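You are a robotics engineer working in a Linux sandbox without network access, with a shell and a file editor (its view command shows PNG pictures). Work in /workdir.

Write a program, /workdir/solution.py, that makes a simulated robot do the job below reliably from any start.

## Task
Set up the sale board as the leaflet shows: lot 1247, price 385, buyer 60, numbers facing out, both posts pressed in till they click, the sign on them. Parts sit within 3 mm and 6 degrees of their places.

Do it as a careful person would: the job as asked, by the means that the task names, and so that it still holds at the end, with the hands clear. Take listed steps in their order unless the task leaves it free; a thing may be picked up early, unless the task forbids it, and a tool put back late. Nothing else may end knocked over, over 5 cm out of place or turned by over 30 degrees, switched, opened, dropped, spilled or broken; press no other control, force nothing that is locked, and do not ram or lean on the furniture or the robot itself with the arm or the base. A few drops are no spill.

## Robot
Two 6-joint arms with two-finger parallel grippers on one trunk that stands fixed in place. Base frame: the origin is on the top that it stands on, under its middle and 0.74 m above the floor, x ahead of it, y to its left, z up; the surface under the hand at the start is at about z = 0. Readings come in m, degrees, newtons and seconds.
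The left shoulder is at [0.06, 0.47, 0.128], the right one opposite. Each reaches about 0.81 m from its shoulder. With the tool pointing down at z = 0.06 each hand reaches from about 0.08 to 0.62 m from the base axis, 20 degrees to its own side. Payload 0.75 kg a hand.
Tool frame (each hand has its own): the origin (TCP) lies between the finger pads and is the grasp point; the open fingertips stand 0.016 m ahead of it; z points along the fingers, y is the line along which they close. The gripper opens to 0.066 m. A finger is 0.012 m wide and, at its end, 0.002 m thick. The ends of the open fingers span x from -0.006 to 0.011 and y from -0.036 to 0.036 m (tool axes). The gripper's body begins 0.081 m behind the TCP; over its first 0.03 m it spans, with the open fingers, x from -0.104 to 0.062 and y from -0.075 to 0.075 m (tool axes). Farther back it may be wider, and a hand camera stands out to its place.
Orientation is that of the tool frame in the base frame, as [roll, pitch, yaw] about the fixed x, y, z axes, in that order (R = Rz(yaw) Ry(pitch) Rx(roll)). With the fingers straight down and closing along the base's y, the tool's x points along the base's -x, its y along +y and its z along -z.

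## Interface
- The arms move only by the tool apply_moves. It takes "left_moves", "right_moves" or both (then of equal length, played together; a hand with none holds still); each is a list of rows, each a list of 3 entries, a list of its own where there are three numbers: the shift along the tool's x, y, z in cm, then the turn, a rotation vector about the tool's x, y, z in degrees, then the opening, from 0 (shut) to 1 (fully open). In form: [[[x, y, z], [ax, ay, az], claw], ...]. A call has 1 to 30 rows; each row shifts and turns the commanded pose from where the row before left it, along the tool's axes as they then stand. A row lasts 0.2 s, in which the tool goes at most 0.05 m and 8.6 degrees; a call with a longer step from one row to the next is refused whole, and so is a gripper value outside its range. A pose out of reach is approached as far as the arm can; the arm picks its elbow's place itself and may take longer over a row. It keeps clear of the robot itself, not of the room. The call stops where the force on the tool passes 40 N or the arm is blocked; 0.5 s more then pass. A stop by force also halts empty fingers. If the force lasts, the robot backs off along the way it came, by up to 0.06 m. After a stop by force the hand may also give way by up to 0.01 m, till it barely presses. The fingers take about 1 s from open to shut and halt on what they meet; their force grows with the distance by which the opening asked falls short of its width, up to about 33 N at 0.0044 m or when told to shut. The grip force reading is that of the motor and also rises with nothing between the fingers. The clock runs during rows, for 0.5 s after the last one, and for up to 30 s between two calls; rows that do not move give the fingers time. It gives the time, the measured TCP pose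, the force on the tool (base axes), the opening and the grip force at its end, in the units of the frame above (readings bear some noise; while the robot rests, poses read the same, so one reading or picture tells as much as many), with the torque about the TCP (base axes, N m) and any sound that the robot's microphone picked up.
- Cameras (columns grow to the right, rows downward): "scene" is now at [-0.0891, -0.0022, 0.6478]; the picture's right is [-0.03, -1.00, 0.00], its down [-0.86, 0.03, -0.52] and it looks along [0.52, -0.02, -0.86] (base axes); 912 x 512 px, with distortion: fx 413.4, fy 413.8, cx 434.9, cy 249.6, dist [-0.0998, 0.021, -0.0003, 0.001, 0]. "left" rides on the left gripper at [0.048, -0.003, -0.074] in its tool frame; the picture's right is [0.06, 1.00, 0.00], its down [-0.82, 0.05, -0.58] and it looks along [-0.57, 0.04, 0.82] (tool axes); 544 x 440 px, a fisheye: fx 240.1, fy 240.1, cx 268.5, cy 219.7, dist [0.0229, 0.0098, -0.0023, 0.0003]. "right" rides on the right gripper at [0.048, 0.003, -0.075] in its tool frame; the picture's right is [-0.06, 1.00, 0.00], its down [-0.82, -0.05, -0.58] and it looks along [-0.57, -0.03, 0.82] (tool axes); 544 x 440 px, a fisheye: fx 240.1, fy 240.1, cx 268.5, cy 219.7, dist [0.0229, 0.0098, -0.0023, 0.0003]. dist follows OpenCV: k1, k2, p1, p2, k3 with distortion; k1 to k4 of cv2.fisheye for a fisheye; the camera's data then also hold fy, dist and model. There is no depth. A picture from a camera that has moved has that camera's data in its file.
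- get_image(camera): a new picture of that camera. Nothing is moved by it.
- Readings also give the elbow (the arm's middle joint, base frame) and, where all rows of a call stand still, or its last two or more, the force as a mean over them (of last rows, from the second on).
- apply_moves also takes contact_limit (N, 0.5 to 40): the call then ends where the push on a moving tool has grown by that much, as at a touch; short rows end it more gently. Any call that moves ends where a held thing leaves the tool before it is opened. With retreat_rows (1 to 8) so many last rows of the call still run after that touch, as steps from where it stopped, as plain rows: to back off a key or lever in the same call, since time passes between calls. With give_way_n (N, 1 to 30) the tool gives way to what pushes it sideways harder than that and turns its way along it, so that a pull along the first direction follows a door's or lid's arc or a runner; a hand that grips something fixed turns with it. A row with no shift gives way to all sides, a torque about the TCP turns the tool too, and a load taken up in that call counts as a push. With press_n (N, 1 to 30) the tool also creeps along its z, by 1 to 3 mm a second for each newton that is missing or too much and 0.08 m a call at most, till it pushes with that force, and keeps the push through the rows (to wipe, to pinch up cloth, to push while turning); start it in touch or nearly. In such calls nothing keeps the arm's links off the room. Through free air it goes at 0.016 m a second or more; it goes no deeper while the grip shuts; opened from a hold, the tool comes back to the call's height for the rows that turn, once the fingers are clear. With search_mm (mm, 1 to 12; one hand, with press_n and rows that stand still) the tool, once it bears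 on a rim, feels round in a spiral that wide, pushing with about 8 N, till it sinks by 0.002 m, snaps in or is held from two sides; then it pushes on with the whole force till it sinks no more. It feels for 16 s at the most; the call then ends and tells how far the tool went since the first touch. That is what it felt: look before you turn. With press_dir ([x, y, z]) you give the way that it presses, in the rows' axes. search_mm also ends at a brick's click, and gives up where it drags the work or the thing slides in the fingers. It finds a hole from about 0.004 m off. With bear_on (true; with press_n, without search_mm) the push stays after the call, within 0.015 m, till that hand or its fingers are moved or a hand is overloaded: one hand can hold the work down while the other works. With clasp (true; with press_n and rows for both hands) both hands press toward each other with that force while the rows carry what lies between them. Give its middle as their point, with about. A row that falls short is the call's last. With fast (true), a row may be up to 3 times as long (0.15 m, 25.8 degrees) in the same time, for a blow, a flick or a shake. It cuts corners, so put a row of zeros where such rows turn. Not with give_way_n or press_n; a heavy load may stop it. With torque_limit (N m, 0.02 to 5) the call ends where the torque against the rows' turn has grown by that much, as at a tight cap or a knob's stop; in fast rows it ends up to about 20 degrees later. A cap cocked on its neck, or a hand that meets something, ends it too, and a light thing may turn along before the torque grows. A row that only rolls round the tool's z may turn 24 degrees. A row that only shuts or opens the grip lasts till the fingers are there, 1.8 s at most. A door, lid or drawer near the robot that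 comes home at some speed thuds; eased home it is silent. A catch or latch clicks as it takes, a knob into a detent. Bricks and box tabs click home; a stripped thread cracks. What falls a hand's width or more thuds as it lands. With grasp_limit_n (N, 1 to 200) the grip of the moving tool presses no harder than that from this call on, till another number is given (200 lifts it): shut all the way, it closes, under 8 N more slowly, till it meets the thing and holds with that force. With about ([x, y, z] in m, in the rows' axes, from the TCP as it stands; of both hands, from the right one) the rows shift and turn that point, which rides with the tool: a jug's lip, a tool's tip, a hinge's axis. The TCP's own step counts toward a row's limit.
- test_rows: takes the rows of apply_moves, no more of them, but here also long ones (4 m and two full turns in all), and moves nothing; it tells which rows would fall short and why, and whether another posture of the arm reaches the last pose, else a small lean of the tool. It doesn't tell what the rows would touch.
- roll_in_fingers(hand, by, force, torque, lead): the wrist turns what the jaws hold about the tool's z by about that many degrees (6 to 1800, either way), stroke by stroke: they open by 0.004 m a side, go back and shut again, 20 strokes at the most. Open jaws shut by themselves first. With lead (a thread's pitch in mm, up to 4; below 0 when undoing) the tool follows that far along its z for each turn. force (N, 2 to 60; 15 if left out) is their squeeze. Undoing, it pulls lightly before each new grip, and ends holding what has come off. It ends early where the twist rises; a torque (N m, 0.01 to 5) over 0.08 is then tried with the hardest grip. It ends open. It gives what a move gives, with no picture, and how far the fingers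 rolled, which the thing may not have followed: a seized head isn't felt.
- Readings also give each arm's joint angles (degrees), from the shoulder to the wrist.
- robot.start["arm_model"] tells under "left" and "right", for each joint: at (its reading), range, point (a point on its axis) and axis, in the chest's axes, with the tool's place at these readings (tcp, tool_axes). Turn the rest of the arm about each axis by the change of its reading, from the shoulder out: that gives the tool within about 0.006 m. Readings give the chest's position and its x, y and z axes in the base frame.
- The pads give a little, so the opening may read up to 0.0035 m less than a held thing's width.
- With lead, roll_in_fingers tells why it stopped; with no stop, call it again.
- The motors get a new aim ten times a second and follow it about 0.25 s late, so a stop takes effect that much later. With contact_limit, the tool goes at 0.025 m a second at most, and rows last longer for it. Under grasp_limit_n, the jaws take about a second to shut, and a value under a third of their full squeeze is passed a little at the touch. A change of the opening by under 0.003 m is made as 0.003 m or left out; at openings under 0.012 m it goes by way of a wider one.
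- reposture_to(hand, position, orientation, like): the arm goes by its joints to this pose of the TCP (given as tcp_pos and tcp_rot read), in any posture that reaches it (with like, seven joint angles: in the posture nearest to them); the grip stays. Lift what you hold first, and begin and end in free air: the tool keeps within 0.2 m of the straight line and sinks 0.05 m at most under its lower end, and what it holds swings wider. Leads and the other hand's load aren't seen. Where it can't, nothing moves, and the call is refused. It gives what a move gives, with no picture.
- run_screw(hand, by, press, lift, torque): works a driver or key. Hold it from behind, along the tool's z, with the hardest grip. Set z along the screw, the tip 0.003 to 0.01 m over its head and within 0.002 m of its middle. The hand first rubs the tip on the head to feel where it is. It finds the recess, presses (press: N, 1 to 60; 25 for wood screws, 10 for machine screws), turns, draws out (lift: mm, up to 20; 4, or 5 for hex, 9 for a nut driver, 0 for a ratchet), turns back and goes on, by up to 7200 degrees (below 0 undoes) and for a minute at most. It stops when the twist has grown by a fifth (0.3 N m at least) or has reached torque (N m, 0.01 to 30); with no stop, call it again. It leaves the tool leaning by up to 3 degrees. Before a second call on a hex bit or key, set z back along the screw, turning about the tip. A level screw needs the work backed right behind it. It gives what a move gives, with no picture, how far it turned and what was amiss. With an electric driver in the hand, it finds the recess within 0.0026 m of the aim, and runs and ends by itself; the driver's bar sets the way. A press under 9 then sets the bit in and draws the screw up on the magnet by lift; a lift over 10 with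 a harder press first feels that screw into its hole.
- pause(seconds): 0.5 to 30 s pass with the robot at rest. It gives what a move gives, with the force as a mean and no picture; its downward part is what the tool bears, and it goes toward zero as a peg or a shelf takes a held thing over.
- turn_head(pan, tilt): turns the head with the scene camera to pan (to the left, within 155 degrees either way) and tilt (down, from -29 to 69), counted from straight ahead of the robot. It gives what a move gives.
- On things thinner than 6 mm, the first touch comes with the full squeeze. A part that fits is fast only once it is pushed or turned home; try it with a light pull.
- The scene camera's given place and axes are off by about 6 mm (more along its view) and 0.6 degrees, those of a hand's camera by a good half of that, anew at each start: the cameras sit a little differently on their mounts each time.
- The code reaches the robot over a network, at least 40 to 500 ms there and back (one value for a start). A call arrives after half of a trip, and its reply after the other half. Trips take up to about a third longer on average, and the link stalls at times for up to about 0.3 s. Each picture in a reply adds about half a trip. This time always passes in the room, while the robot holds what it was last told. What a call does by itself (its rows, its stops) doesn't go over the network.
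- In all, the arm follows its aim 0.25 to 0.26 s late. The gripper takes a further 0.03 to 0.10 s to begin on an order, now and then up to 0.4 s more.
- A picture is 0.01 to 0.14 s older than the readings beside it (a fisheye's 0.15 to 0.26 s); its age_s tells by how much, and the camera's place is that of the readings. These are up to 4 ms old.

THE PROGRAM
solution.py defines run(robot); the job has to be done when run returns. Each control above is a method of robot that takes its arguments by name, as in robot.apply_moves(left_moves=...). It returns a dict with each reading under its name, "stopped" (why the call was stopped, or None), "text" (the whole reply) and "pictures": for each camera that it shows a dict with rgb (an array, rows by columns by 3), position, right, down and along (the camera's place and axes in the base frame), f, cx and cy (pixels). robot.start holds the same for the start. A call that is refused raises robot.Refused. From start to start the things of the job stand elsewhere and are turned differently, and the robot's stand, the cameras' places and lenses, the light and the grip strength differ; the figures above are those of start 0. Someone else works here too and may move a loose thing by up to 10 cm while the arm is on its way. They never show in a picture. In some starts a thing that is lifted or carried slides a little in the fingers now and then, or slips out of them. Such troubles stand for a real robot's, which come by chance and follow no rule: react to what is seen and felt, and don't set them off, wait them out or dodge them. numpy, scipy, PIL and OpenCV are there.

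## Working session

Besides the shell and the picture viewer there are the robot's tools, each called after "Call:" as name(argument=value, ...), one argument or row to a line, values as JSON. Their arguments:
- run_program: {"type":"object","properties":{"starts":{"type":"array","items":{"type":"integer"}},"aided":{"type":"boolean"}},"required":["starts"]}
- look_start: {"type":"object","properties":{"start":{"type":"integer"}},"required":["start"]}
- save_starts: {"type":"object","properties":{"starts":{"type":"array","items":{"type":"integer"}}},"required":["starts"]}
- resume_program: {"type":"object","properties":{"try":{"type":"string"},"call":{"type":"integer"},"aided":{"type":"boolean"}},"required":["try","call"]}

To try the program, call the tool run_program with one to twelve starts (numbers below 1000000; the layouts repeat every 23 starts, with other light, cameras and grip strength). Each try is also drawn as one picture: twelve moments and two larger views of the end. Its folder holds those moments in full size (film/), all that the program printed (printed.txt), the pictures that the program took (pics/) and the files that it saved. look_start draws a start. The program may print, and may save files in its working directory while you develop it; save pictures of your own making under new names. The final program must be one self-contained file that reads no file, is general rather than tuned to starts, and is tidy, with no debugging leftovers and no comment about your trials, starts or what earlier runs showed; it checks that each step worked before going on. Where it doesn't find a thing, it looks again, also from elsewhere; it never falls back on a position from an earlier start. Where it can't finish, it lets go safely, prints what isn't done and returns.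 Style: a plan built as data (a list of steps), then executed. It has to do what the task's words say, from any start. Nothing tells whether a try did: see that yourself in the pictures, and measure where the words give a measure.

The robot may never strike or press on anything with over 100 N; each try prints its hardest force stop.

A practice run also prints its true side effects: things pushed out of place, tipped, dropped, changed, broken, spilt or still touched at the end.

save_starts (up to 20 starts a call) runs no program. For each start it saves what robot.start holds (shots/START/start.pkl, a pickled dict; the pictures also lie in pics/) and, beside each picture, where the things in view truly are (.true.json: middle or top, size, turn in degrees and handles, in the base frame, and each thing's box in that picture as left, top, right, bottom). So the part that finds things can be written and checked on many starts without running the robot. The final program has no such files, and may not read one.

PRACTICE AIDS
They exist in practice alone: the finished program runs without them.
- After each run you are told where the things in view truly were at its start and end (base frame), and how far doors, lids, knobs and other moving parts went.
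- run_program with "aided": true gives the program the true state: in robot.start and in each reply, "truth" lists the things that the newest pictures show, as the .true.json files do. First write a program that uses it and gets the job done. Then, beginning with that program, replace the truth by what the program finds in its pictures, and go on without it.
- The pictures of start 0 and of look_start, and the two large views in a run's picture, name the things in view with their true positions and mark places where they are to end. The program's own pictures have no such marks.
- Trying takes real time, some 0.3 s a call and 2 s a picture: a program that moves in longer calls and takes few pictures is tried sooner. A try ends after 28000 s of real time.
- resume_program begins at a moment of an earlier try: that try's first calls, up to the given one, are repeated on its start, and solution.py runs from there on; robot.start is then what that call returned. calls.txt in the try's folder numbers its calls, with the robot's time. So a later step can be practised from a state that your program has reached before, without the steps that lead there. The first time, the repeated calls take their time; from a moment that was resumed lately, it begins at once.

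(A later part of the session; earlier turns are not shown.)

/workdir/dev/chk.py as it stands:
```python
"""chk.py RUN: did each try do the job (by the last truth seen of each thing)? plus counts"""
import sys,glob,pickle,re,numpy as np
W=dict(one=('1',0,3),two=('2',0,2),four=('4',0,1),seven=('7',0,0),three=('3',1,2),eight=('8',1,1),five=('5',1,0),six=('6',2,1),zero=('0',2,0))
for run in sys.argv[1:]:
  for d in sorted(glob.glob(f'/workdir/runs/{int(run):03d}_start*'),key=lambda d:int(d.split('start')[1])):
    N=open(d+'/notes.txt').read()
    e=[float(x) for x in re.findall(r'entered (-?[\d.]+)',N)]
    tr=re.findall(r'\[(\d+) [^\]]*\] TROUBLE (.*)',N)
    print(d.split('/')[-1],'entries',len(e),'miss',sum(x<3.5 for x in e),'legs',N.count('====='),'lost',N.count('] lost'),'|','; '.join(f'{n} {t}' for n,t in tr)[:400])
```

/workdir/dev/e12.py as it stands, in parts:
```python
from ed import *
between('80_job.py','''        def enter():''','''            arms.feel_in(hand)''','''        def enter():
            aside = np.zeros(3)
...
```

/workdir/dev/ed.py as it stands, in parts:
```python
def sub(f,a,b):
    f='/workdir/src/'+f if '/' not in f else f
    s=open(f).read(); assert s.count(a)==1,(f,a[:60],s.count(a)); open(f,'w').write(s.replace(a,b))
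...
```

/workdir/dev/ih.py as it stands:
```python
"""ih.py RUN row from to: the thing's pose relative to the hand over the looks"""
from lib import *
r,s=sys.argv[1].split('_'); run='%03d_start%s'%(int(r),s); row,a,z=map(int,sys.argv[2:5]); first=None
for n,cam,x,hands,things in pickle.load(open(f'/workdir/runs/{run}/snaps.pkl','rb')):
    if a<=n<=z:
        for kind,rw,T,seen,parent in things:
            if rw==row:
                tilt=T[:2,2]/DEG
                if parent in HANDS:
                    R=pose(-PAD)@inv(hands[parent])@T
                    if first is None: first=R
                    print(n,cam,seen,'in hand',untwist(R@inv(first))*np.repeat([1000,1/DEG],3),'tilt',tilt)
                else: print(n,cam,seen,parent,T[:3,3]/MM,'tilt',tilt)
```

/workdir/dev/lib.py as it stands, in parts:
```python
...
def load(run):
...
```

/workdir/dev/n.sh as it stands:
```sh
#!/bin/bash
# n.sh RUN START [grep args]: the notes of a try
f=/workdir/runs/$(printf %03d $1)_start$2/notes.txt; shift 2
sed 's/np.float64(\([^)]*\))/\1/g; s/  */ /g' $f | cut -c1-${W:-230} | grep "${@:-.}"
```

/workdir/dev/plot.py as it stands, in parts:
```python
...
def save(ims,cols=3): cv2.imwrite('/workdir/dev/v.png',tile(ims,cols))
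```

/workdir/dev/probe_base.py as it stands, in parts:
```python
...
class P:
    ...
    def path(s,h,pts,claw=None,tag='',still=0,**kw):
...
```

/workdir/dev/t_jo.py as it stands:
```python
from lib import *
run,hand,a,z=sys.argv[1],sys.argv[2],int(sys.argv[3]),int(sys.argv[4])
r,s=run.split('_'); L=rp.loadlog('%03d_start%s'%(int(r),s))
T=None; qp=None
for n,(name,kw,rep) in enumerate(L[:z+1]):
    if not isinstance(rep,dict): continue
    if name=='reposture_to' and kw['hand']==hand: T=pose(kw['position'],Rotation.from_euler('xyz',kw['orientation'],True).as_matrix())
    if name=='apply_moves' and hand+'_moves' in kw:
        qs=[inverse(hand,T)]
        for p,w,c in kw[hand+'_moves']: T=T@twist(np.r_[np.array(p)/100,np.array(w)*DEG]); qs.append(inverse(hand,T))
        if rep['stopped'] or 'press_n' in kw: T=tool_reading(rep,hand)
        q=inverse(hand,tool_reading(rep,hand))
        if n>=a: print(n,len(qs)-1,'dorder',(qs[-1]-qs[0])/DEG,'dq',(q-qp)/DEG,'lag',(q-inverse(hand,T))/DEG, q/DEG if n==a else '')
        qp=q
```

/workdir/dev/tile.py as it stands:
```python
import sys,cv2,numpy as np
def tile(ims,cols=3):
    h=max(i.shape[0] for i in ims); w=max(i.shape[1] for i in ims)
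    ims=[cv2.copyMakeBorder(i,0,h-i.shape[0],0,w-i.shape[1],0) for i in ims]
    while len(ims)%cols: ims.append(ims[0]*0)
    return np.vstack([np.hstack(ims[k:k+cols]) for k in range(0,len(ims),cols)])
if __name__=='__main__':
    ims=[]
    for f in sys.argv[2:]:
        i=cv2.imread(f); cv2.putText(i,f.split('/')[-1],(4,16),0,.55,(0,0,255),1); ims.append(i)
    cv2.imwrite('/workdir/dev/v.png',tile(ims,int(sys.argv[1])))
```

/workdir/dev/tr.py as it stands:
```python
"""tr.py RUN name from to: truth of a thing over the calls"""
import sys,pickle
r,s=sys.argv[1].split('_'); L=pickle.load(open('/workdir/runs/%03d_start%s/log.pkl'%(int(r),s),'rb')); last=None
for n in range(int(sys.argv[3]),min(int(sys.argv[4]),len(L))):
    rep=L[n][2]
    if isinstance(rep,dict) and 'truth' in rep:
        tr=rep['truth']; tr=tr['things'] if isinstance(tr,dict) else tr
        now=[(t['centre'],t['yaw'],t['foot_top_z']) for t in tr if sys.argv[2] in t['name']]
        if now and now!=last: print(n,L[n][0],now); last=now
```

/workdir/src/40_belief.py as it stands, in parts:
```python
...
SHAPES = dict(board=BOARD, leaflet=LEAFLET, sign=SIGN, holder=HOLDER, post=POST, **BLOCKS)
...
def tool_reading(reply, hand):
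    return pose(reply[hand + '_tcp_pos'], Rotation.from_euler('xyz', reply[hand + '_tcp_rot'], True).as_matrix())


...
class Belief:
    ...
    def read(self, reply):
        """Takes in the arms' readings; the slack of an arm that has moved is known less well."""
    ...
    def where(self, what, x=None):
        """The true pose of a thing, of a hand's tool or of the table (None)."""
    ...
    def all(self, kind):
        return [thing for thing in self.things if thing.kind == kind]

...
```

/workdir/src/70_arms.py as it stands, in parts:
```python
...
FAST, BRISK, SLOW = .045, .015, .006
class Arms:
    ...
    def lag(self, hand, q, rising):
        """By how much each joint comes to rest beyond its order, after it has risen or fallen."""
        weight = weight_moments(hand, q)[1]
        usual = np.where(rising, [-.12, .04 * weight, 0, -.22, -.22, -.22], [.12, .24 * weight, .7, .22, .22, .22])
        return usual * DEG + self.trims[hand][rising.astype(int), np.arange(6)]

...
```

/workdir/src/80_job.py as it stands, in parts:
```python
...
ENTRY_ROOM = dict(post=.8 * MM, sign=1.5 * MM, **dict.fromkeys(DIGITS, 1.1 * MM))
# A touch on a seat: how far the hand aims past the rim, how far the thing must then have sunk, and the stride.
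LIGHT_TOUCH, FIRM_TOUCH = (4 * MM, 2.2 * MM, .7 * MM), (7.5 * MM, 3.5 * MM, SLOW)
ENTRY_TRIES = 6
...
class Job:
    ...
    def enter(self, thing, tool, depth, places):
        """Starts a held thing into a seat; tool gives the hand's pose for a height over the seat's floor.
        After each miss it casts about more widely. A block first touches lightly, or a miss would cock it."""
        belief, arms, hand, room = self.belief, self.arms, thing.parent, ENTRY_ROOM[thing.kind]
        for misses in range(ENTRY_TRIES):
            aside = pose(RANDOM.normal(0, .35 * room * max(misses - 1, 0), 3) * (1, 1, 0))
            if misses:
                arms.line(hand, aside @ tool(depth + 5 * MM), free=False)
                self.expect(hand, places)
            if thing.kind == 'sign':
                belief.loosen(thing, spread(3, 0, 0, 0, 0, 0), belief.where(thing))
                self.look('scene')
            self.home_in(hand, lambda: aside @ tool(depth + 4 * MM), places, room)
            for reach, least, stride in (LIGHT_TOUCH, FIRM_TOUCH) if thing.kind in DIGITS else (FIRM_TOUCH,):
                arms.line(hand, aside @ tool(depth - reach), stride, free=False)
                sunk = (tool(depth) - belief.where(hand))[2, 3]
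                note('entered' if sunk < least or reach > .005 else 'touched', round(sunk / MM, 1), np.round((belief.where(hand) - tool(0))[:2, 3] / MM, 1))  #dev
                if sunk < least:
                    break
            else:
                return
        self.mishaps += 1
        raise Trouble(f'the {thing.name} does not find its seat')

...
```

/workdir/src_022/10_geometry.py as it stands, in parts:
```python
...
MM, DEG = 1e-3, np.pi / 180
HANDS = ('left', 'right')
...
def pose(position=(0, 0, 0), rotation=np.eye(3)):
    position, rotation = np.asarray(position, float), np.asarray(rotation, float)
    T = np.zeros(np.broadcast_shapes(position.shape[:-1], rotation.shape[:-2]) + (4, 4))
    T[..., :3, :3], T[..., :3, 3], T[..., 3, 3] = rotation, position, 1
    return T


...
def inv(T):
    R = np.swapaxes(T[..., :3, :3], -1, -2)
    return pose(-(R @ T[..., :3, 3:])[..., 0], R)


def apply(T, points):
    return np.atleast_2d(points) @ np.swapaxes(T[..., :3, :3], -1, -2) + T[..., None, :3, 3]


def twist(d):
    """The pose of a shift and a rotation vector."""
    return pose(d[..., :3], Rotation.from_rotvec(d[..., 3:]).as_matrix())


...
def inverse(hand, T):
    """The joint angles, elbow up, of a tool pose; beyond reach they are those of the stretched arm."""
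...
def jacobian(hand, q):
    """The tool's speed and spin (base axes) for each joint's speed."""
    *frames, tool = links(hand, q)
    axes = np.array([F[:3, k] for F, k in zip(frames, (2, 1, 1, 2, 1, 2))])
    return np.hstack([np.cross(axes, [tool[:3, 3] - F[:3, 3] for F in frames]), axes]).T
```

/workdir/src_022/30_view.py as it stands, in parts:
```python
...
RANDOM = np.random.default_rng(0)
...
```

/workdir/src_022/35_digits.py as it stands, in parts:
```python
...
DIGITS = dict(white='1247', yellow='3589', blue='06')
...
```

View /workdir/dev/v.png

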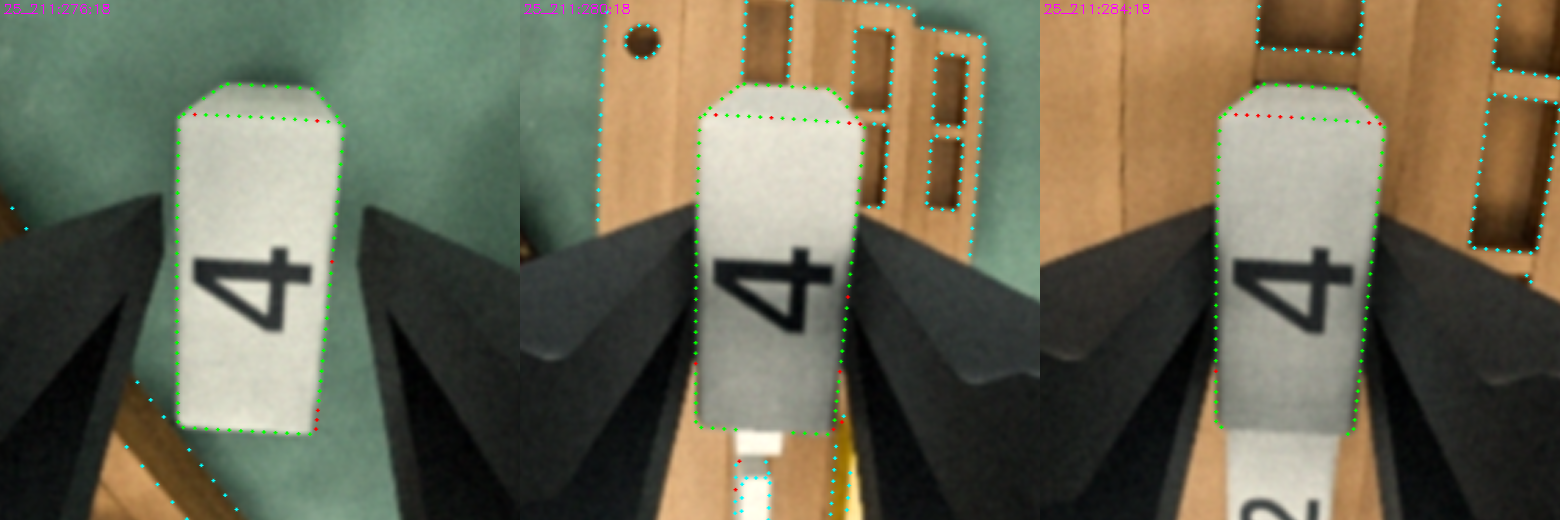

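```bash
cd /workdir/dev && python - <<'E'
import pickle
L=pickle.load(open('/workdir/runs/025_start211/log.pkl','rb')); last=None
for n in [252,283,284,285,286,291,303,322,335,337,361,362,365,366,367,370]:
    rep=L[n][2]
    tr=rep['truth']; tr=tr['things'] if isinstance(tr,dict) else tr
    print(n,L[n][0][:5],rep.get('t'),[(t['name'][7:11],t['centre'],t['yaw'],t['tilt']) for t in tr if any(k in t['name'] for k in('two','four','board'))], rep.get('left_tcp_pos'))
E
OMP_NUM_THREADS=1 python - <<'E'
import sys; sys.path.insert(0,'/workdir/dev')
from lib import *
for n,cam,x,hands,things in pickle.load(open('/workdir/runs/025_start211/snaps.pkl','rb')):
    if n in (271,280,282,284,287,290,302,338,358,361,364,369,371):
        print(n,cam,[(k,r,(apply(T,SHAPES[k].middle)[0]/MM).round(1),round(np.arctan2(T[1,0],T[0,0])/DEG,1)) for k,r,T,s,p in things if r in (9,18)])
E
```

```text
252 get_i None [(' boa', [0.37, 0.069, 0.066], -11.0, 0), ('four', [0.45, -0.22, 0.028], -96.0, 0), ('two ', [0.401, 0.096, 0.112], -11.0, 0)] None
283 apply 540.2 [(' boa', [0.37, 0.069, 0.066], -11.0, 0), ('four', [0.449, 0.086, 0.129], -11.0, 0), ('two ', [0.401, 0.096, 0.112], -11.0, 0)] [0.4446, 0.0911, 0.1451]
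284 get_i None [(' boa', [0.37, 0.069, 0.066], -11.0, 0), ('four', [0.449, 0.086, 0.129], -11.0, 0), ('two ', [0.401, 0.096, 0.112], -11.0, 0)] None
285 apply 543.6 [(' boa', [0.37, 0.069, 0.066], -11.0, 0), ('four', [0.449, 0.086, 0.126], -11.0, 0), ('two ', [0.401, 0.096, 0.112], -11.0, 0)] [0.4448, 0.091, 0.1413]
286 apply 544.9 [(' boa', [0.37, 0.069, 0.066], -11.0, 0), ('four', [0.449, 0.086, 0.129], -11.0, 0), ('two ', [0.401, 0.096, 0.112], -11.0, 0)] [0.445, 0.0915, 0.1443]
291 apply 551.6 [(' boa', [0.37, 0.069, 0.066], -11.0, 0), ('four', [0.449, 0.085, 0.126], -11.0, 0), ('two ', [0.401, 0.096, 0.112], -11.0, 0)] [0.4449, 0.09, 0.1419]
303 apply 567.0 [(' boa', [0.37, 0.069, 0.066], -11.0, 0), ('four', [0.449, 0.086, 0.127], -11.0, 0), ('two ', [0.401, 0.096, 0.112], -11.0, 0)] [0.445, 0.0916, 0.1422]
322 apply 590.7 [(' boa', [0.37, 0.069, 0.066], -11.0, 0), ('four', [0.452, 0.088, 0.126], -11.0, 0), ('two ', [0.401, 0.096, 0.112], -11.0, 0)] [0.4474, 0.0937, 0.1417]
335 apply 607.6 [(' boa', [0.37, 0.069, 0.066], -11.0, 0), ('four', [0.449, 0.087, 0.126], -11.0, 0), ('two ', [0.401, 0.096, 0.112], -11.0, 0)] [0.4443, 0.0926, 0.1419]
337 apply 616.1 [(' boa', [0.37, 0.069, 0.066], -11.0, 0), ('four', [0.283, 0.457, 0.291], 160.0, 11), ('two ', [0.401, 0.096, 0.112], -11.0, 0)] [0.2861, 0.4583, 0.3095]
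361 get_i None [(' boa', [0.37, 0.069, 0.066], -11.0, 0), ('four', [0.447, 0.087, 0.129], -11.0, 0), ('two ', [0.401, 0.096, 0.112], -11.0, 0)] None
362 apply 662.1 [(' boa', [0.37, 0.069, 0.066], -11.0, 0), ('four', [0.447, 0.086, 0.125], -11.0, 0), ('two ', [0.401, 0.096, 0.112], -11.0, 0)] [0.4507, 0.0892, 0.1419]
365 apply 666.3 [(' boa', [0.37, 0.069, 0.066], -11.0, 0), ('four', [0.448, 0.087, 0.122], -11.0, 0), ('two ', [0.401, 0.096, 0.112], -11.0, 0)] [0.4515, 0.0904, 0.1393]
366 apply 667.4 [(' boa', [0.37, 0.069, 0.066], -11.0, 0), ('four', [0.448, 0.087, 0.119], -11.0, 0), ('two ', [0.401, 0.096, 0.112], -11.0, 0)] [0.4516, 0.0903, 0.1365]
367 apply 669.0 [(' boa', [0.37, 0.069, 0.066], -11.0, 0), ('four', [0.447, 0.087, 0.112], -11.0, 0), ('two ', [0.401, 0.096, 0.112], -11.0, 0)] [0.4513, 0.0909, 0.1292]
370 get_i None [(' boa', [0.37, 0.069, 0.066], -11.0, 0), ('four', [0.447, 0.087, 0.112], -11.0, 0), ('two ', [0.401, 0.096, 0.112], -11.0, 0)] None
271 scene [('board', 9, array([376.3,  67.1,  66.2]), np.float64(-11.0)), ('white', 18, array([332.5, -73.1,  28. ]), np.float64(-44.8))]
280 left [('board', 9, array([376.3,  67.1,  66.3]), np.float64(-11.0)), ('white', 18, array([441. , 101. , 277.8]), np.float64(-10.3))]
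282 left [('board', 9, array([376.3,  67.1,  66.3]), np.float64(-11.0)), ('white', 18, array([455.2,  82.6, 150. ]), np.float64(-10.8))]
284 left [('board', 9, array([376.3,  67.1,  66.2]), np.float64(-11.0)), ('white', 18, array([454.6,  84.1, 128.7]), np.float64(-11.0))]
287 left [('board', 9, array([376.3,  67.1,  66.2]), np.float64(-11.0)), ('white', 18, array([455.5,  84.3, 127.9]), np.float64(-10.9))]
290 left [('board', 9, array([376.3,  67.1,  66.2]), np.float64(-11.0)), ('white', 18, array([454.5,  84.1, 129.4]), np.float64(-11.1))]
302 left [('board', 9, array([376.3,  67. ,  66.2]), np.float64(-11.0)), ('white', 18, array([454.1,  83.9, 129.6]), np.float64(-11.0))]
361 left [('board', 9, array([376.4,  67.1,  66.2]), np.float64(-11.0)), ('white', 18, array([453.9,  85.1, 129.2]), np.float64(-10.8))]
364 left [('board', 9, array([376.3,  67.1,  66.2]), np.float64(-11.0)), ('white', 18, array([454.2,  85.1, 128.2]), np.float64(-11.4))]
```

```bash
cd /workdir/dev && python tr.py 25_211 "one" 38 45 | cut -c1-100; python tr.py 25_211 "eight" 527 540 | cut -c1-100; OMP_NUM_THREADS=1 python t_jo.py 25_211 left 38 44 | cut -c1-170; OMP_NUM_THREADS=1 python t_jo.py 25_211 left 526 539 | cut -c1-170; W=150 ./n.sh 25 211 . | awk -F'[][ ]' '$2>=511 && $2<=538' | grep home | cut -d']' -f2- | tr '\n' ';'
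```

```text
38 apply_moves [([0.515, 0.014, 0.131], 0.0, [0.102, 0.159])]
39 get_image [([0.515, 0.014, 0.131], 0.0, [0.103, 0.159])]
40 apply_moves [([0.516, 0.016, 0.127], 0.0, [0.099, 0.155])]
41 apply_moves [([0.514, 0.015, 0.129], 0.0, [0.101, 0.157])]
43 apply_moves [([0.515, 0.015, 0.129], 0.0, [0.101, 0.157])]
44 apply_moves [([0.513, 0.013, 0.128], 0.0, [0.1, 0.157])]
527 apply_moves [([0.438, 0.031, 0.094], -11.0, [0.066, 0.122])]
528 apply_moves [([0.438, 0.032, 0.093], -11.0, [0.065, 0.121])]
530 apply_moves [([0.439, 0.032, 0.091], -11.0, [0.063, 0.119])]
531 apply_moves [([0.438, 0.031, 0.089], -11.0, [0.061, 0.117])]
533 apply_moves [([0.438, 0.031, 0.092], -11.0, [0.064, 0.12])]
535 apply_moves [([0.436, 0.03, 0.096], -11.0, [0.068, 0.124])]
536 apply_moves [([0.438, 0.031, 0.092], -11.0, [0.064, 0.121])]
538 apply_moves [([0.439, 0.032, 0.091], -11.0, [0.063, 0.119])]
539 apply_moves [([0.44, 0.028, 0.094], -11.0, [0.066, 0.122])]
38 3 dorder [-0.03 -1.95  0.81  0.76 -0.44 -0.6 ] dq [-0.01 -0.21  0.19  0.07 -0.26 -0.04] lag [-0.04  2.25  0.13 -0.66  0.21  0.41] [-55.69  46.23  40.93  36.29  72.41 1
40 11 dorder [-0.05 -0.3   1.87  0.52 -1.32 -1.2 ] dq [ 0.04 -0.52  1.89  0.83 -1.14 -1.34] lag [ 0.05  2.03  0.15 -0.35  0.38  0.26] 
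41 3 dorder [-0.11  2.19 -2.59 -1.21  1.85  1.83] dq [-0.02  0.46 -1.65 -0.94  1.3   1.54] lag [ 0.14  0.3   1.1  -0.08 -0.17 -0.02] 
43 8 dorder [-0.06 -2.01  2.47  1.12 -1.83 -1.55] dq [-0.   -0.09  0.49  0.6  -0.63 -0.69] lag [ 0.2   2.23 -0.88 -0.61  1.03  0.84] 
44 3 dorder [-0.11  1.91 -2.25 -1.01  1.7   1.43] dq [-0.12  0.7  -1.58 -0.77  1.07  1.  ] lag [ 0.19  1.01 -0.2  -0.36  0.4   0.41] 
526 3 dorder [ 0.05  2.02 -0.51 -0.1   0.35  0.14] dq [-0.02  0.9  -1.06 -0.17  0.91  0.35] lag [ 0.02  0.64  0.35  0.1   0.17 -0.04] [-52.07  45.06  43.89   8.48  85.58 
527 3 dorder [ 0.03 -1.62  0.14  0.33 -0.06 -0.18] dq [-0.01  0.06 -0.37  0.01  0.33 -0.06] lag [-0.01  2.31 -0.16 -0.23  0.56  0.08] 
528 2 dorder [ 0.2  -0.13  0.35  0.08  0.1  -0.15] dq [ 0.17 -0.3   0.62 -0.07 -0.25  0.03] lag [-0.05  2.14  0.12 -0.37  0.21  0.26] 
530 11 dorder [-0.27 -0.15  1.38  0.02 -1.59 -0.26] dq [-0.02 -0.13  0.71  0.07 -0.9  -0.32] lag [ 0.21  2.16 -0.55 -0.32  0.9   0.2 ] 
531 3 dorder [-0.14  1.94 -2.16  0.08  1.72  0.39] dq [-0.13  0.07  0.24  0.15 -0.19  0.01] lag [ 0.22  0.3   1.84 -0.25 -1.01 -0.19] 
533 2 dorder [ 0.04  0.08 -0.02 -0.41  0.12  0.16] dq [ 0.02  0.02 -0.58 -0.11  0.46  0.31] lag [ 0.2   0.24  1.28  0.06 -0.67 -0.04] 
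535 3 dorder [ 0.04 -1.65 -0.01 -0.08  0.28 -0.21] dq [-0.1   0.07 -0.91 -0.12  1.02 -0.06] lag [0.05 1.96 0.38 0.02 0.07 0.11] 
536 3 dorder [ 0.27  1.6   0.28  0.33 -0.43 -0.14] dq [ 0.02 -0.01  0.67  0.45 -0.67 -0.33] lag [-0.2   0.35  0.77  0.14 -0.17 -0.08] 
538 9 dorder [ 0.09 -1.61  1.62 -0.21 -1.49  0.01] dq [ 0.23 -0.09  0.47 -0.23 -0.45  0.09] lag [-0.06  1.88 -0.38  0.13  0.88  0.  ] 
539 3 dorder [-0.41  2.65 -4.08  0.21  2.66  0.19] dq [-0.25  1.33 -3.1   0.15  1.77  0.01] lag [ 0.1   0.55  0.6   0.06 -0.01 -0.18] 
 home 0 [-1.56 0.02 4.51] 2.14; home 1 [-0.97 0.5 2.46] 1.34; home 2 [-1.4 1.03 0.57] 1.93; home 3 [-2.63 1.09 -0.66] 3.24; home 4 [-0.54 -0.25 -0.11] 0.61; home 0 [-0.37 0.31 4.15] 1.43; home 1 [-0.63 1.09 1.13] 1.57; home 2 [-0.52 0.42 0.54] 0.88;
```

```bash
cd /workdir/dev && cat > t_lag.py <<'E'
from lib import *
import glob
R=[]
for d in sorted(sum([glob.glob(f'/workdir/runs/{r}_start*') for r in sys.argv[1:]],[])):
    L=pickle.load(open(d+'/log.pkl','rb')); N=open(d+'/notes.txt').read()
    import re
    contact={int(n) for n in re.findall(r'\[(\d+) [^\]]*\] (?:entered|touched|lowered|pressed|felt)',N)}
    T={}; qp={}
    for n,(name,kw,rep) in enumerate(L):
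        if not isinstance(rep,dict): continue
        for hand in HANDS:
            if name=='reposture_to' and kw['hand']==hand: T[hand]=pose(kw['position'],Rotation.from_euler('xyz',kw['orientation'],True).as_matrix()); qp[hand]=inverse(hand,tool_reading(rep,hand))
            if name=='apply_moves' and hand+'_moves' in kw:
                q0=inverse(hand,T[hand])
                for p,w,c in kw[hand+'_moves']: T[hand]=T[hand]@twist(np.r_[np.array(p)/100,np.array(w)*DEG])
                q1=inverse(hand,T[hand]); q=inverse(hand,tool_reading(rep,hand))
                if rep['stopped'] or 'press_n' in kw or any('out of reach' in k for k in rep): T[hand]=tool_reading(rep,hand)
                else: R.append((int(d.split('start')[1]),n,n in contact,len(kw[hand+'_moves']),*q/DEG,*(q1-q0)/DEG,*(q-qp[hand])/DEG,*(q-q1)/DEG))
                qp[hand]=q
A=np.array(R); np.save('lag.npy',A)
E
OMP_NUM_THREADS=1 python t_lag.py 025 022 && python - <<'E'
import numpy as np
np.set_printoptions(precision=2,suppress=True,linewidth=200)
A=np.load('/workdir/dev/lag.npy'); q,do,dq,lag=A[:,4:10],A[:,10:16],A[:,16:22],A[:,22:28]
free=A[:,2]==0
for j,nm in ((2,'elbow'),(4,'pitch')):
  for lo,hi in ((0,40),(40,47),(47,55),(55,70),(70,100),(100,180)):
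    s=free&(q[:,2]>lo)&(q[:,2]<=hi)
    out=[]
    for a,b in ((1,4),(4,99),(-4,-1),(-99,-4)):
        k=s&(do[:,j]>a)&(do[:,j]<=b); out.append('%4d %5.2f %4.2f'%(k.sum(),lag[k,j].mean(),lag[k,j].std()) if k.any() else '-')
    print(nm,lo,hi,' | '.join(out))
for st in np.unique(A[:,0]):
    k=free&(A[:,0]==st)&(do[:,2]>1); k2=free&(A[:,0]==st)&(do[:,2]<-1); print(int(st),'%.2f %.2f / %.2f %.2f'%(np.median(lag[k,2]),lag[k,2].std(),np.median(lag[k2,2]),lag[k2,2].std()),end=' ; ')
E
```

```text
elbow 0 40    5 -0.27 0.69 |    1 -0.03 0.00 |   12  0.62 0.43 |   79  0.75 0.72
elbow 40 47   53  0.22 0.51 |   47  0.16 0.51 |   50  0.96 0.50 |  166  0.85 0.55
elbow 47 55   42  0.13 0.42 |   80  0.04 0.38 |   77  0.86 0.48 |  147  0.98 0.52
elbow 55 70   74  0.12 0.30 |   90  0.09 0.36 |   64  0.87 0.45 |  228  0.86 0.37
elbow 70 100  146  0.07 0.24 |  174  0.04 0.22 |  122  0.81 0.27 |  374  0.84 0.34
elbow 100 180  184  0.06 0.18 |  919  0.04 0.21 |  153  0.82 0.19 |  318  0.85 0.21
pitch 0 40   11  0.02 0.25 |   58 -0.05 0.42 |    7  0.28 0.25 |   16  0.29 0.47
pitch 40 47   42 -0.22 0.39 |  126 -0.12 0.32 |   47  0.28 0.33 |   71  0.26 0.41
pitch 47 55   47 -0.14 0.37 |  110 -0.17 0.37 |   45  0.25 0.33 |  116  0.23 0.33
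pitch 55 70   48 -0.18 0.24 |  178 -0.17 0.27 |   69  0.18 0.26 |  129  0.21 0.27
pitch 70 100   45 -0.11 0.20 |  351 -0.15 0.23 |   95  0.16 0.24 |  291  0.20 0.24
pitch 100 180   70 -0.16 0.18 |  813 -0.20 0.19 |   40  0.09 0.26 |  644  0.20 0.21
201 0.08 0.25 / 0.88 0.28 ; 203 0.02 0.29 / 0.86 0.33 ; 204 0.06 0.21 / 0.82 0.33 ; 205 0.10 0.18 / 0.85 0.36 ; 206 0.00 0.22 / 0.88 0.38 ; 207 0.09 0.27 / 0.91 0.40 ; 208 -0.01 0.36 / 0.91 0.53 ; 210 0.09 0.26 / 0.83 0.34 ; 211 0.06 0.29 / 0.84 0.40 ; 212 0.10 0.27 / 0.82 0.42 ; 213 -0.02 0.35 / 0.85 0.56 ; 214 0.09 0.26 / 0.88 0.46 ; 215 0.15 0.27 / 0.85 0.35 ; 216 0.02 0.30 / 0.92 0.37 ; 217 0.03 0.27 / 0.87 0.39 ; 218 0.02 0.23 / 0.81 0.47 ; 219 0.05 0.27 / 0.87 0.43 ; 220 0.07 0.22 / 0.89 0.40 ; 221 0.01 0.20 / 0.89 0.30 ; 
```

```bash
cd /workdir/dev && cat > t_lag2.py <<'E'
from lib import *
import glob,re
R=[]
for d in sorted(glob.glob('/workdir/runs/023_start*')+glob.glob('/workdir/runs/025_start21*')):
    L=pickle.load(open(d+'/log.pkl','rb')); N=open(d+'/notes.txt').read()
    contact={int(n) for n in re.findall(r'\[(\d+) [^\]]*\] (?:entered|touched|lowered|pressed|felt)',N)}
    T={}
    for n,(name,kw,rep) in enumerate(L):
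        if not isinstance(rep,dict): continue
        for hand in HANDS:
            if name=='reposture_to' and kw['hand']==hand: T[hand]=pose(kw['position'],Rotation.from_euler('xyz',kw['orientation'],True).as_matrix())
            if name=='apply_moves' and hand+'_moves' in kw:
                qs=[inverse(hand,T[hand])]
                for p,w,c in kw[hand+'_moves']: T[hand]=T[hand]@twist(np.r_[np.array(p)/100,np.array(w)*DEG]); qs.append(inverse(hand,T[hand]))
                q=inverse(hand,tool_reading(rep,hand))
                if rep['stopped'] or any('out of reach' in k for k in rep): T[hand]=tool_reading(rep,hand)
                elif n not in contact and len(qs)>3:
                    last=qs[-1]-qs[-3]
                    R.append((d,n,hand,T[hand],qs[-1],q-qs[-1],last,rep))
pickle.dump([r[:7] for r in R],open('lag2.pkl','wb'))
print(R[50][7]['text'][:900]); print(L[-1][1])
X=[];Y=[]
for d,n,hand,T,q,lag,last,_ in R:
    if (abs(last[[0,2,4]])>.5*DEG).all():
        usual=np.where(last>0,[-.12,0,0.05,-.22,-.18,-.22],[.12,0,.85,.22,.2,.22])*DEG
        Ji=np.linalg.inv(jacobian(hand,q)); p=T[:3,3]/MM
        X.append((Ji[:,:3]@((np.round(p)-p)*MM))/DEG); Y.append((lag-usual)/DEG)
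X,Y=np.array(X),np.array(Y); print(len(X),[round(np.corrcoef(X[:,j],Y[:,j])[0,1],2) for j in (0,2,4)],X.std(0),Y.std(0)); print(np.corrcoef(Y[:,[0,2,3,4,5]].T).round(2))
E
OMP_NUM_THREADS=1 python t_lag2.py
```

```text
t: 115.3
left_tcp_pos: [0.3439, 0.1987, 0.2274]
left_tcp_rot: [-179.1, -1.3, -152.3]
left_wrist_force: [3.7, -3.4, -2.0]
left_moment: [0.03, 0.21, 0.01]
left_gripper_width: 0.0202
left_grasp_force: 0.1
left_joint angles: [42.9, 6.1, 0.0, 82.5, 1.5, 91.0, 70.6]
left_elbow: [0.1271, 0.4079, 0.4199]
right_tcp_pos: [0.2486, -0.4749, 0.3076]
right_tcp_rot: [-177.5, -0.4, -177.3]
right_wrist_force: [0.6, 0.2, 0.3]
right_moment: [0.04, -0.01, 0.0]
right_gripper_width: 0.066
right_grasp_force: 0.0
right_joint angles: [1.2, -29.7, 0.0, 102.4, -2.6, 107.6, -2.4]
right_elbow: [-0.0368, -0.472, 0.418]
left joints allow a turn about the tool's z of: [240.0, -100.0]
chest position: [0.0, 0.0001, 0.128]
chest axes: [[1.0, 0.0, 0.0], [0.0, 1.0, 0.0], [0.0, 0.0, 1.0]]
head pan, tilt: [-1.8, 58.9]
{'camera': 'scene'}
131 [np.float64(0.02), np.float64(0.21), np.float64(0.07)] [0.05 0.08 0.12 0.03 0.07 0.06] [0.29 0.67 0.37 0.24 0.26 0.24]
[[ 1.   -0.    0.22 -0.05  0.39]
 [-0.    1.   -0.16 -0.72  0.13]
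 [ 0.22 -0.16  1.    0.11 -0.36]
 [-0.05 -0.72  0.11  1.   -0.09]
 [ 0.39  0.13 -0.36 -0.09  1.  ]]
```

```bash
cd /workdir/dev && python - <<'E'
from ed import *
sub('80_job.py','''After each miss it casts about more widely. A block first touches lightly, or a miss would cock it."""''','''It touches lightly first, or a miss would turn the thing in the fingers; the later tries cast about."""''')
sub('80_job.py',"aside = pose(RANDOM.normal(0, .35 * room * max(misses - 1, 0), 3) * (1, 1, 0))","aside = pose(RANDOM.normal(0, room * (misses > 2), 3) * (1, 1, 0))")
sub('80_job.py',"in (LIGHT_TOUCH, FIRM_TOUCH) if thing.kind in DIGITS else (FIRM_TOUCH,):","in TOUCHES:")
sub('80_job.py',"LIGHT_TOUCH, FIRM_TOUCH = (4 * MM, 2.2 * MM, .7 * MM), (7.5 * MM, 3.5 * MM, SLOW)","TOUCHES = (4 * MM, MM, MM), (7.5 * MM, 3.5 * MM, SLOW)")
sub('80_job.py',"# A touch on a seat:","# The touches on a seat:")
E
W=170 ./n.sh 25 201 . | awk -F'[][ ]' '$2>=186 && $2<=212' | grep -v "home"; W=170 ./n.sh 25 216 . | awk -F'[][ ]' '$2>=405 && $2<=440' | grep -v home; W=130 ./n.sh 25 219 . | awk -F'[][ ]' '$2>=425 && $2<=481' | grep -v home
```

```text
[189 t=344.4] miss left yellow 20 0.3 [(126, 0.46, 0.96, 0), (127, 0.46, 0.99, 0)]
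[189 t=344.4] miss left yellow 20 14.999999999999998 [(126, 0.46, 0.96, 0), (129, 0.61, 0.95, 0)]
[189 t=344.4] miss left blue 24 0.15 [(23, 0.49, 0.82, 0), (23, 0.64, 0.79, 0)]
[194 t=350.1] miss left yellow 20 0.3 [(129, 0.54, 0.93, 0), (129, 0.53, 0.94, 0)]
[194 t=350.1] miss left yellow 20 14.999999999999998 [(129, 0.54, 0.93, 0), (127, 0.58, 0.98, 0)]
[195 t=353.0] TROUBLE the yellow block does not show where it should
[198 t=361.2] ===== the 3 of the price
[198 t=361.2] plan 3.4 [(0, 'l', 480, 0.0), (1, 'l', 480, 3.4)]
[200 t=369.1] miss left yellow 20 0.3 [(129, 0.46, 1.0, 0), (129, 0.47, 0.97, 0)]
[200 t=369.1] miss left yellow 20 14.999999999999998 [(129, 0.46, 1.0, 0), (126, 0.92, 0.99, 0)]
[207 t=378.6] miss left yellow 20 0.3 [(126, 0.47, 0.99, 0), (127, 0.49, 0.98, 0)]
[207 t=378.6] miss left yellow 20 14.999999999999998 [(126, 0.47, 0.99, 0), (125, 0.51, 1.0, 0)]
[208 t=381.4] TROUBLE the yellow block does not show where it should
[211 t=389.6] ===== the 3 of the price
[211 t=389.6] plan 6.4 [(0, 'l', 480, 0.0), (1, 'l', 480, 6.4)]
[211 t=389.6] plan 5.8 [(0, 'l', 480, 0.0), (147, 'l', 480, 0.1), (147, 'l', 22, 0.1), (1, 'l', 22, 2.1)]
[211 t=389.6] plan 0.1 [(0, 'l', 480, 0.0), (152, 'l', 480, 0.1)]
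[410 t=829.6] entered 3.3 [0.4 0.6]
[417 t=836.8] miss right post 14 14.999999999999998 [(96, 0.58, 1.0, 0), (105, 0.79, 1.0, 0)]
[422 t=842.0] miss right post 14 14.999999999999998 [(122, 0.62, 0.98, 6), (106, 0.79, 1.0, 0)]
[427 t=847.7] miss right post 14 0.3 [(120, 0.39, 0.99, 0), (124, 0.43, 0.99, 0)]
[427 t=847.7] miss right post 14 14.999999999999998 [(120, 0.39, 0.99, 0), (128, 0.44, 0.99, 5)]
[428 t=850.1] TROUBLE the post does not show where it should
[430 t=856.8] ===== the left post
[430 t=856.8] plan 5.3 [(0, 'r', 208, 0.0), (16, 'r', 208, 5.3)]
[430 t=856.8] plan 5.3 [(0, 'r', 208, 0.0), (16, 'r', 208, 5.3)]
[432 t=864.0] miss right post 14 0.3 [(121, 0.43, 0.81, 0), (125, 0.46, 0.68, 1)]
[432 t=864.0] miss right post 14 14.999999999999998 [(121, 0.43, 0.81, 0), (112, 0.84, 0.99, 4)]
[434 t=920.5] entered 1.1 [-0.5 0.7]
[452 t=944.5] entered 1.1 [0.1 0.9]
[459 t=953.4] entered 2.7 [-1. 0.3]
[462 t=957.6] entered 3.2 [-1.2 0.3]
[475 t=974.0] entered -0.0 [0.4 2.3]
[480 t=979.9] entered 0.6 [0.4 0.6]
[481 t=981.8] TROUBLE the post does not find its seat
```

```bash
cd /workdir/dev && python - <<'E'
import pickle
for run,name,a,z in (('025_start201','three',178,212),('025_start216','brass',400,434),('025_start219','brass',432,482)):
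    L=pickle.load(open(f'/workdir/runs/{run}/log.pkl','rb')); last=None; out=[]
    for n in range(a,z):
        rep=L[n][2]; tr=rep['truth']; tr=tr['things'] if isinstance(tr,dict) else tr
        now=[(t['tilt'],round(t['foot_top_z'][0]*1000)) for t in tr if name in t['name'] and t['foot_top_z'][0]>.02 and t['centre'][2]!=.121]
        if now and now!=last: out.append(f'{n}:{now[0]}'); last=now
    print(run,' '.join(out).replace(', ',','))
E
W=130 ./n.sh 25 201 . | awk -F'[][ ]' '$2>=175 && $2<=194' | grep "entered\|touched\|shut"; OMP_NUM_THREADS=1 python ov2.py 25_201:186:20 25_201:194:20 25_201:207:20 25_216:409:14 25_216:422:14 25_216:427:14 2>&1 | cut -c1-20,60-200
```

```text
025_start201 181:(0,37) 182:(0,117) 184:(0,82) 186:(1,65) 187:(0,61) 188:(1,64) 190:(3,63) 191:(3,62) 195:(3,99) 196:(1,264) 197:(0,260) 199:(12,200) 200:(13,200) 201:(1,80) 203:(1,64) 204:(1,61) 205:(1,62) 206:(1,66) 208:(1,104) 209:(1,264) 210:(0,261)
025_start216 400:(1,98) 401:(1,107) 402:(0,104) 405:(1,98) 407:(1,101) 408:(0,104) 410:(0,96) 411:(1,101) 413:(0,106) 414:(0,104) 415:(1,102) 416:(1,98) 417:(0,99) 418:(0,98) 419:(0,99) 420:(1,105) 421:(1,102) 423:(4,100) 424:(5,102) 425:(4,101) 428:(4,135) 429:(30,255) 431:(2,165) 433:(10,110)
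025_start219 432:(1,103) 434:(1,97) 435:(1,105) 437:(1,106) 438:(1,97) 439:(1,100) 440:(0,100) 442:(0,101) 443:(1,104) 445:(1,97) 446:(1,96) 447:(1,106) 448:(1,105) 449:(1,99) 452:(1,97) 453:(0,99) 455:(1,97) 456:(0,99) 457:(0,101) 459:(0,95) 460:(0,103) 462:(0,95) 463:(0,102) 465:(0,100) 466:(0,104) 467:(0,103) 471:(0,100) 472:(0,98) 473:(0,103) 474:(0,104) 475:(1,98) 476:(0,98) 478:(0,102) 480:(1,97) 481:(0,133)
[180 t=327.2] shut yellow 38.9 for 40.0
Traceback (most rece
  File "/workdir/dev
    run,n,row=a.splitart%s'%(int(r),s); b,v=state(run,int(n)); t=b.stock[int(row)-9]
                                            ~~~~~^^^^^^^^^^^^
  File "/workdir/dev
    B,L=beliefs(run)thpics(L[0][2])) if '_blank' not in globals() else copy.deepcopy(_blank)
                    
KeyError: 186
```

```bash
cd /workdir/dev && OMP_NUM_THREADS=1 python ov2.py 25_201:185:20 25_201:194:20 25_201:207:20 25_216:417:14 25_216:422:14 25_216:427:14 2>&1 | cut -c1-20,60-200; OMP_NUM_THREADS=1 python ih.py 25_201 20 178 212;  OMP_NUM_THREADS=1 python ih.py 25_216 14 395 434
```

```text
25_201:185:20 mount it (126, np.float64(0.74)) board (306, np.float64(0.92)) in hand [ 1.88  0.05 46.87]
25_201:194:20 mount it (129, np.float64(0.54)) board (283, np.float64(0.89)) in hand [ 5.53  0.01 45.73]
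25_201:207:20 mount it (126, np.float64(0.47)) board (269, np.float64(0.87)) in hand [ 1.73  0.08 46.1 ]
25_216:417:14 mount it (96, np.float64(0.58)) board (240, np.float64(0.93)) in hand [23.43 -0.33 49.58]
25_216:422:14 mount it (113, np.float64(0.74)) board (209, np.float64(0.96)) in hand [23.09 -0.34 49.56]
25_216:427:14 mount it (105, np.float64(0.69)) board (209, np.float64(0.93)) in hand [23.01 -0.27 51.91]
179 left True None [162.21 214.89  -0.01] tilt [-0.07 -0.02]
183 left True in hand [-0. -0.  0.  0.  0.  0.] tilt [-0.15  0.25]
185 left True in hand [ 0.06  0.03 -0.36 -0.02 -0.08 -0.01] tilt [ 0.1  -0.39]
189 left True in hand [ 1.63 -0.01 -1.51 -0.03  3.31 -0.05] tilt [-3.53  0.53]
194 left False in hand [ 1.62 -0.01 -1.5  -0.03  3.31 -0.06] tilt [-0.01  0.06]
198 scene True in hand [ 1.57 -0.15 -1.65  0.43  3.11  0.  ] tilt [2.54 0.6 ]
200 left True in hand [ 0.29  0.16 -0.99  0.05 -0.59  0.15] tilt [-1.98 11.77]
202 left True in hand [ 0.33  0.07 -1.11 -0.01 -0.76  0.22] tilt [0.04 0.16]
207 left False in hand [ 0.32  0.07 -1.11 -0.01 -0.76  0.21] tilt [0.1 0.1]
211 scene True in hand [ 0.29  0.07 -1.14 -0.03 -0.63  0.43] tilt [-1.13  0.01]
399 right True in hand [-0. -0. -0.  0.  0.  0.] tilt [0.01 0.18]
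404 right True in hand [ 0.01 -0.01  0.02 -0.    0.03 -0.  ] tilt [ 0.24 -0.24]
409 right True in hand [ 0.   -0.01  0.05 -0.    0.04  0.01] tilt [-0.01 -0.4 ]
412 right True in hand [-0.05 -0.01  0.09 -0.    0.06  0.01] tilt [0.15 0.38]
417 right True in hand [ 3.32 -0.07 -1.85 -0.1   0.31  0.04] tilt [-0.02  0.99]
422 right True in hand [ 4.81  0.04 -2.69 -0.39  4.47  0.07] tilt [-1.7   3.38]
427 right False in hand [ 4.81  0.03 -2.69 -0.39  4.47  0.07] tilt [-0.22  0.05]
430 scene True in hand [ 4.49  0.06 -2.51 -0.42  4.8   0.07] tilt [32.03 -0.44]
432 right True in hand [-5.46 -0.34  2.18 -0.88 10.13  0.14] tilt [0.16 9.98]
434 right True in hand [-5.57 -0.41  2.63 -0.97 10.05  0.01] tilt [-0.04 -0.12]
```

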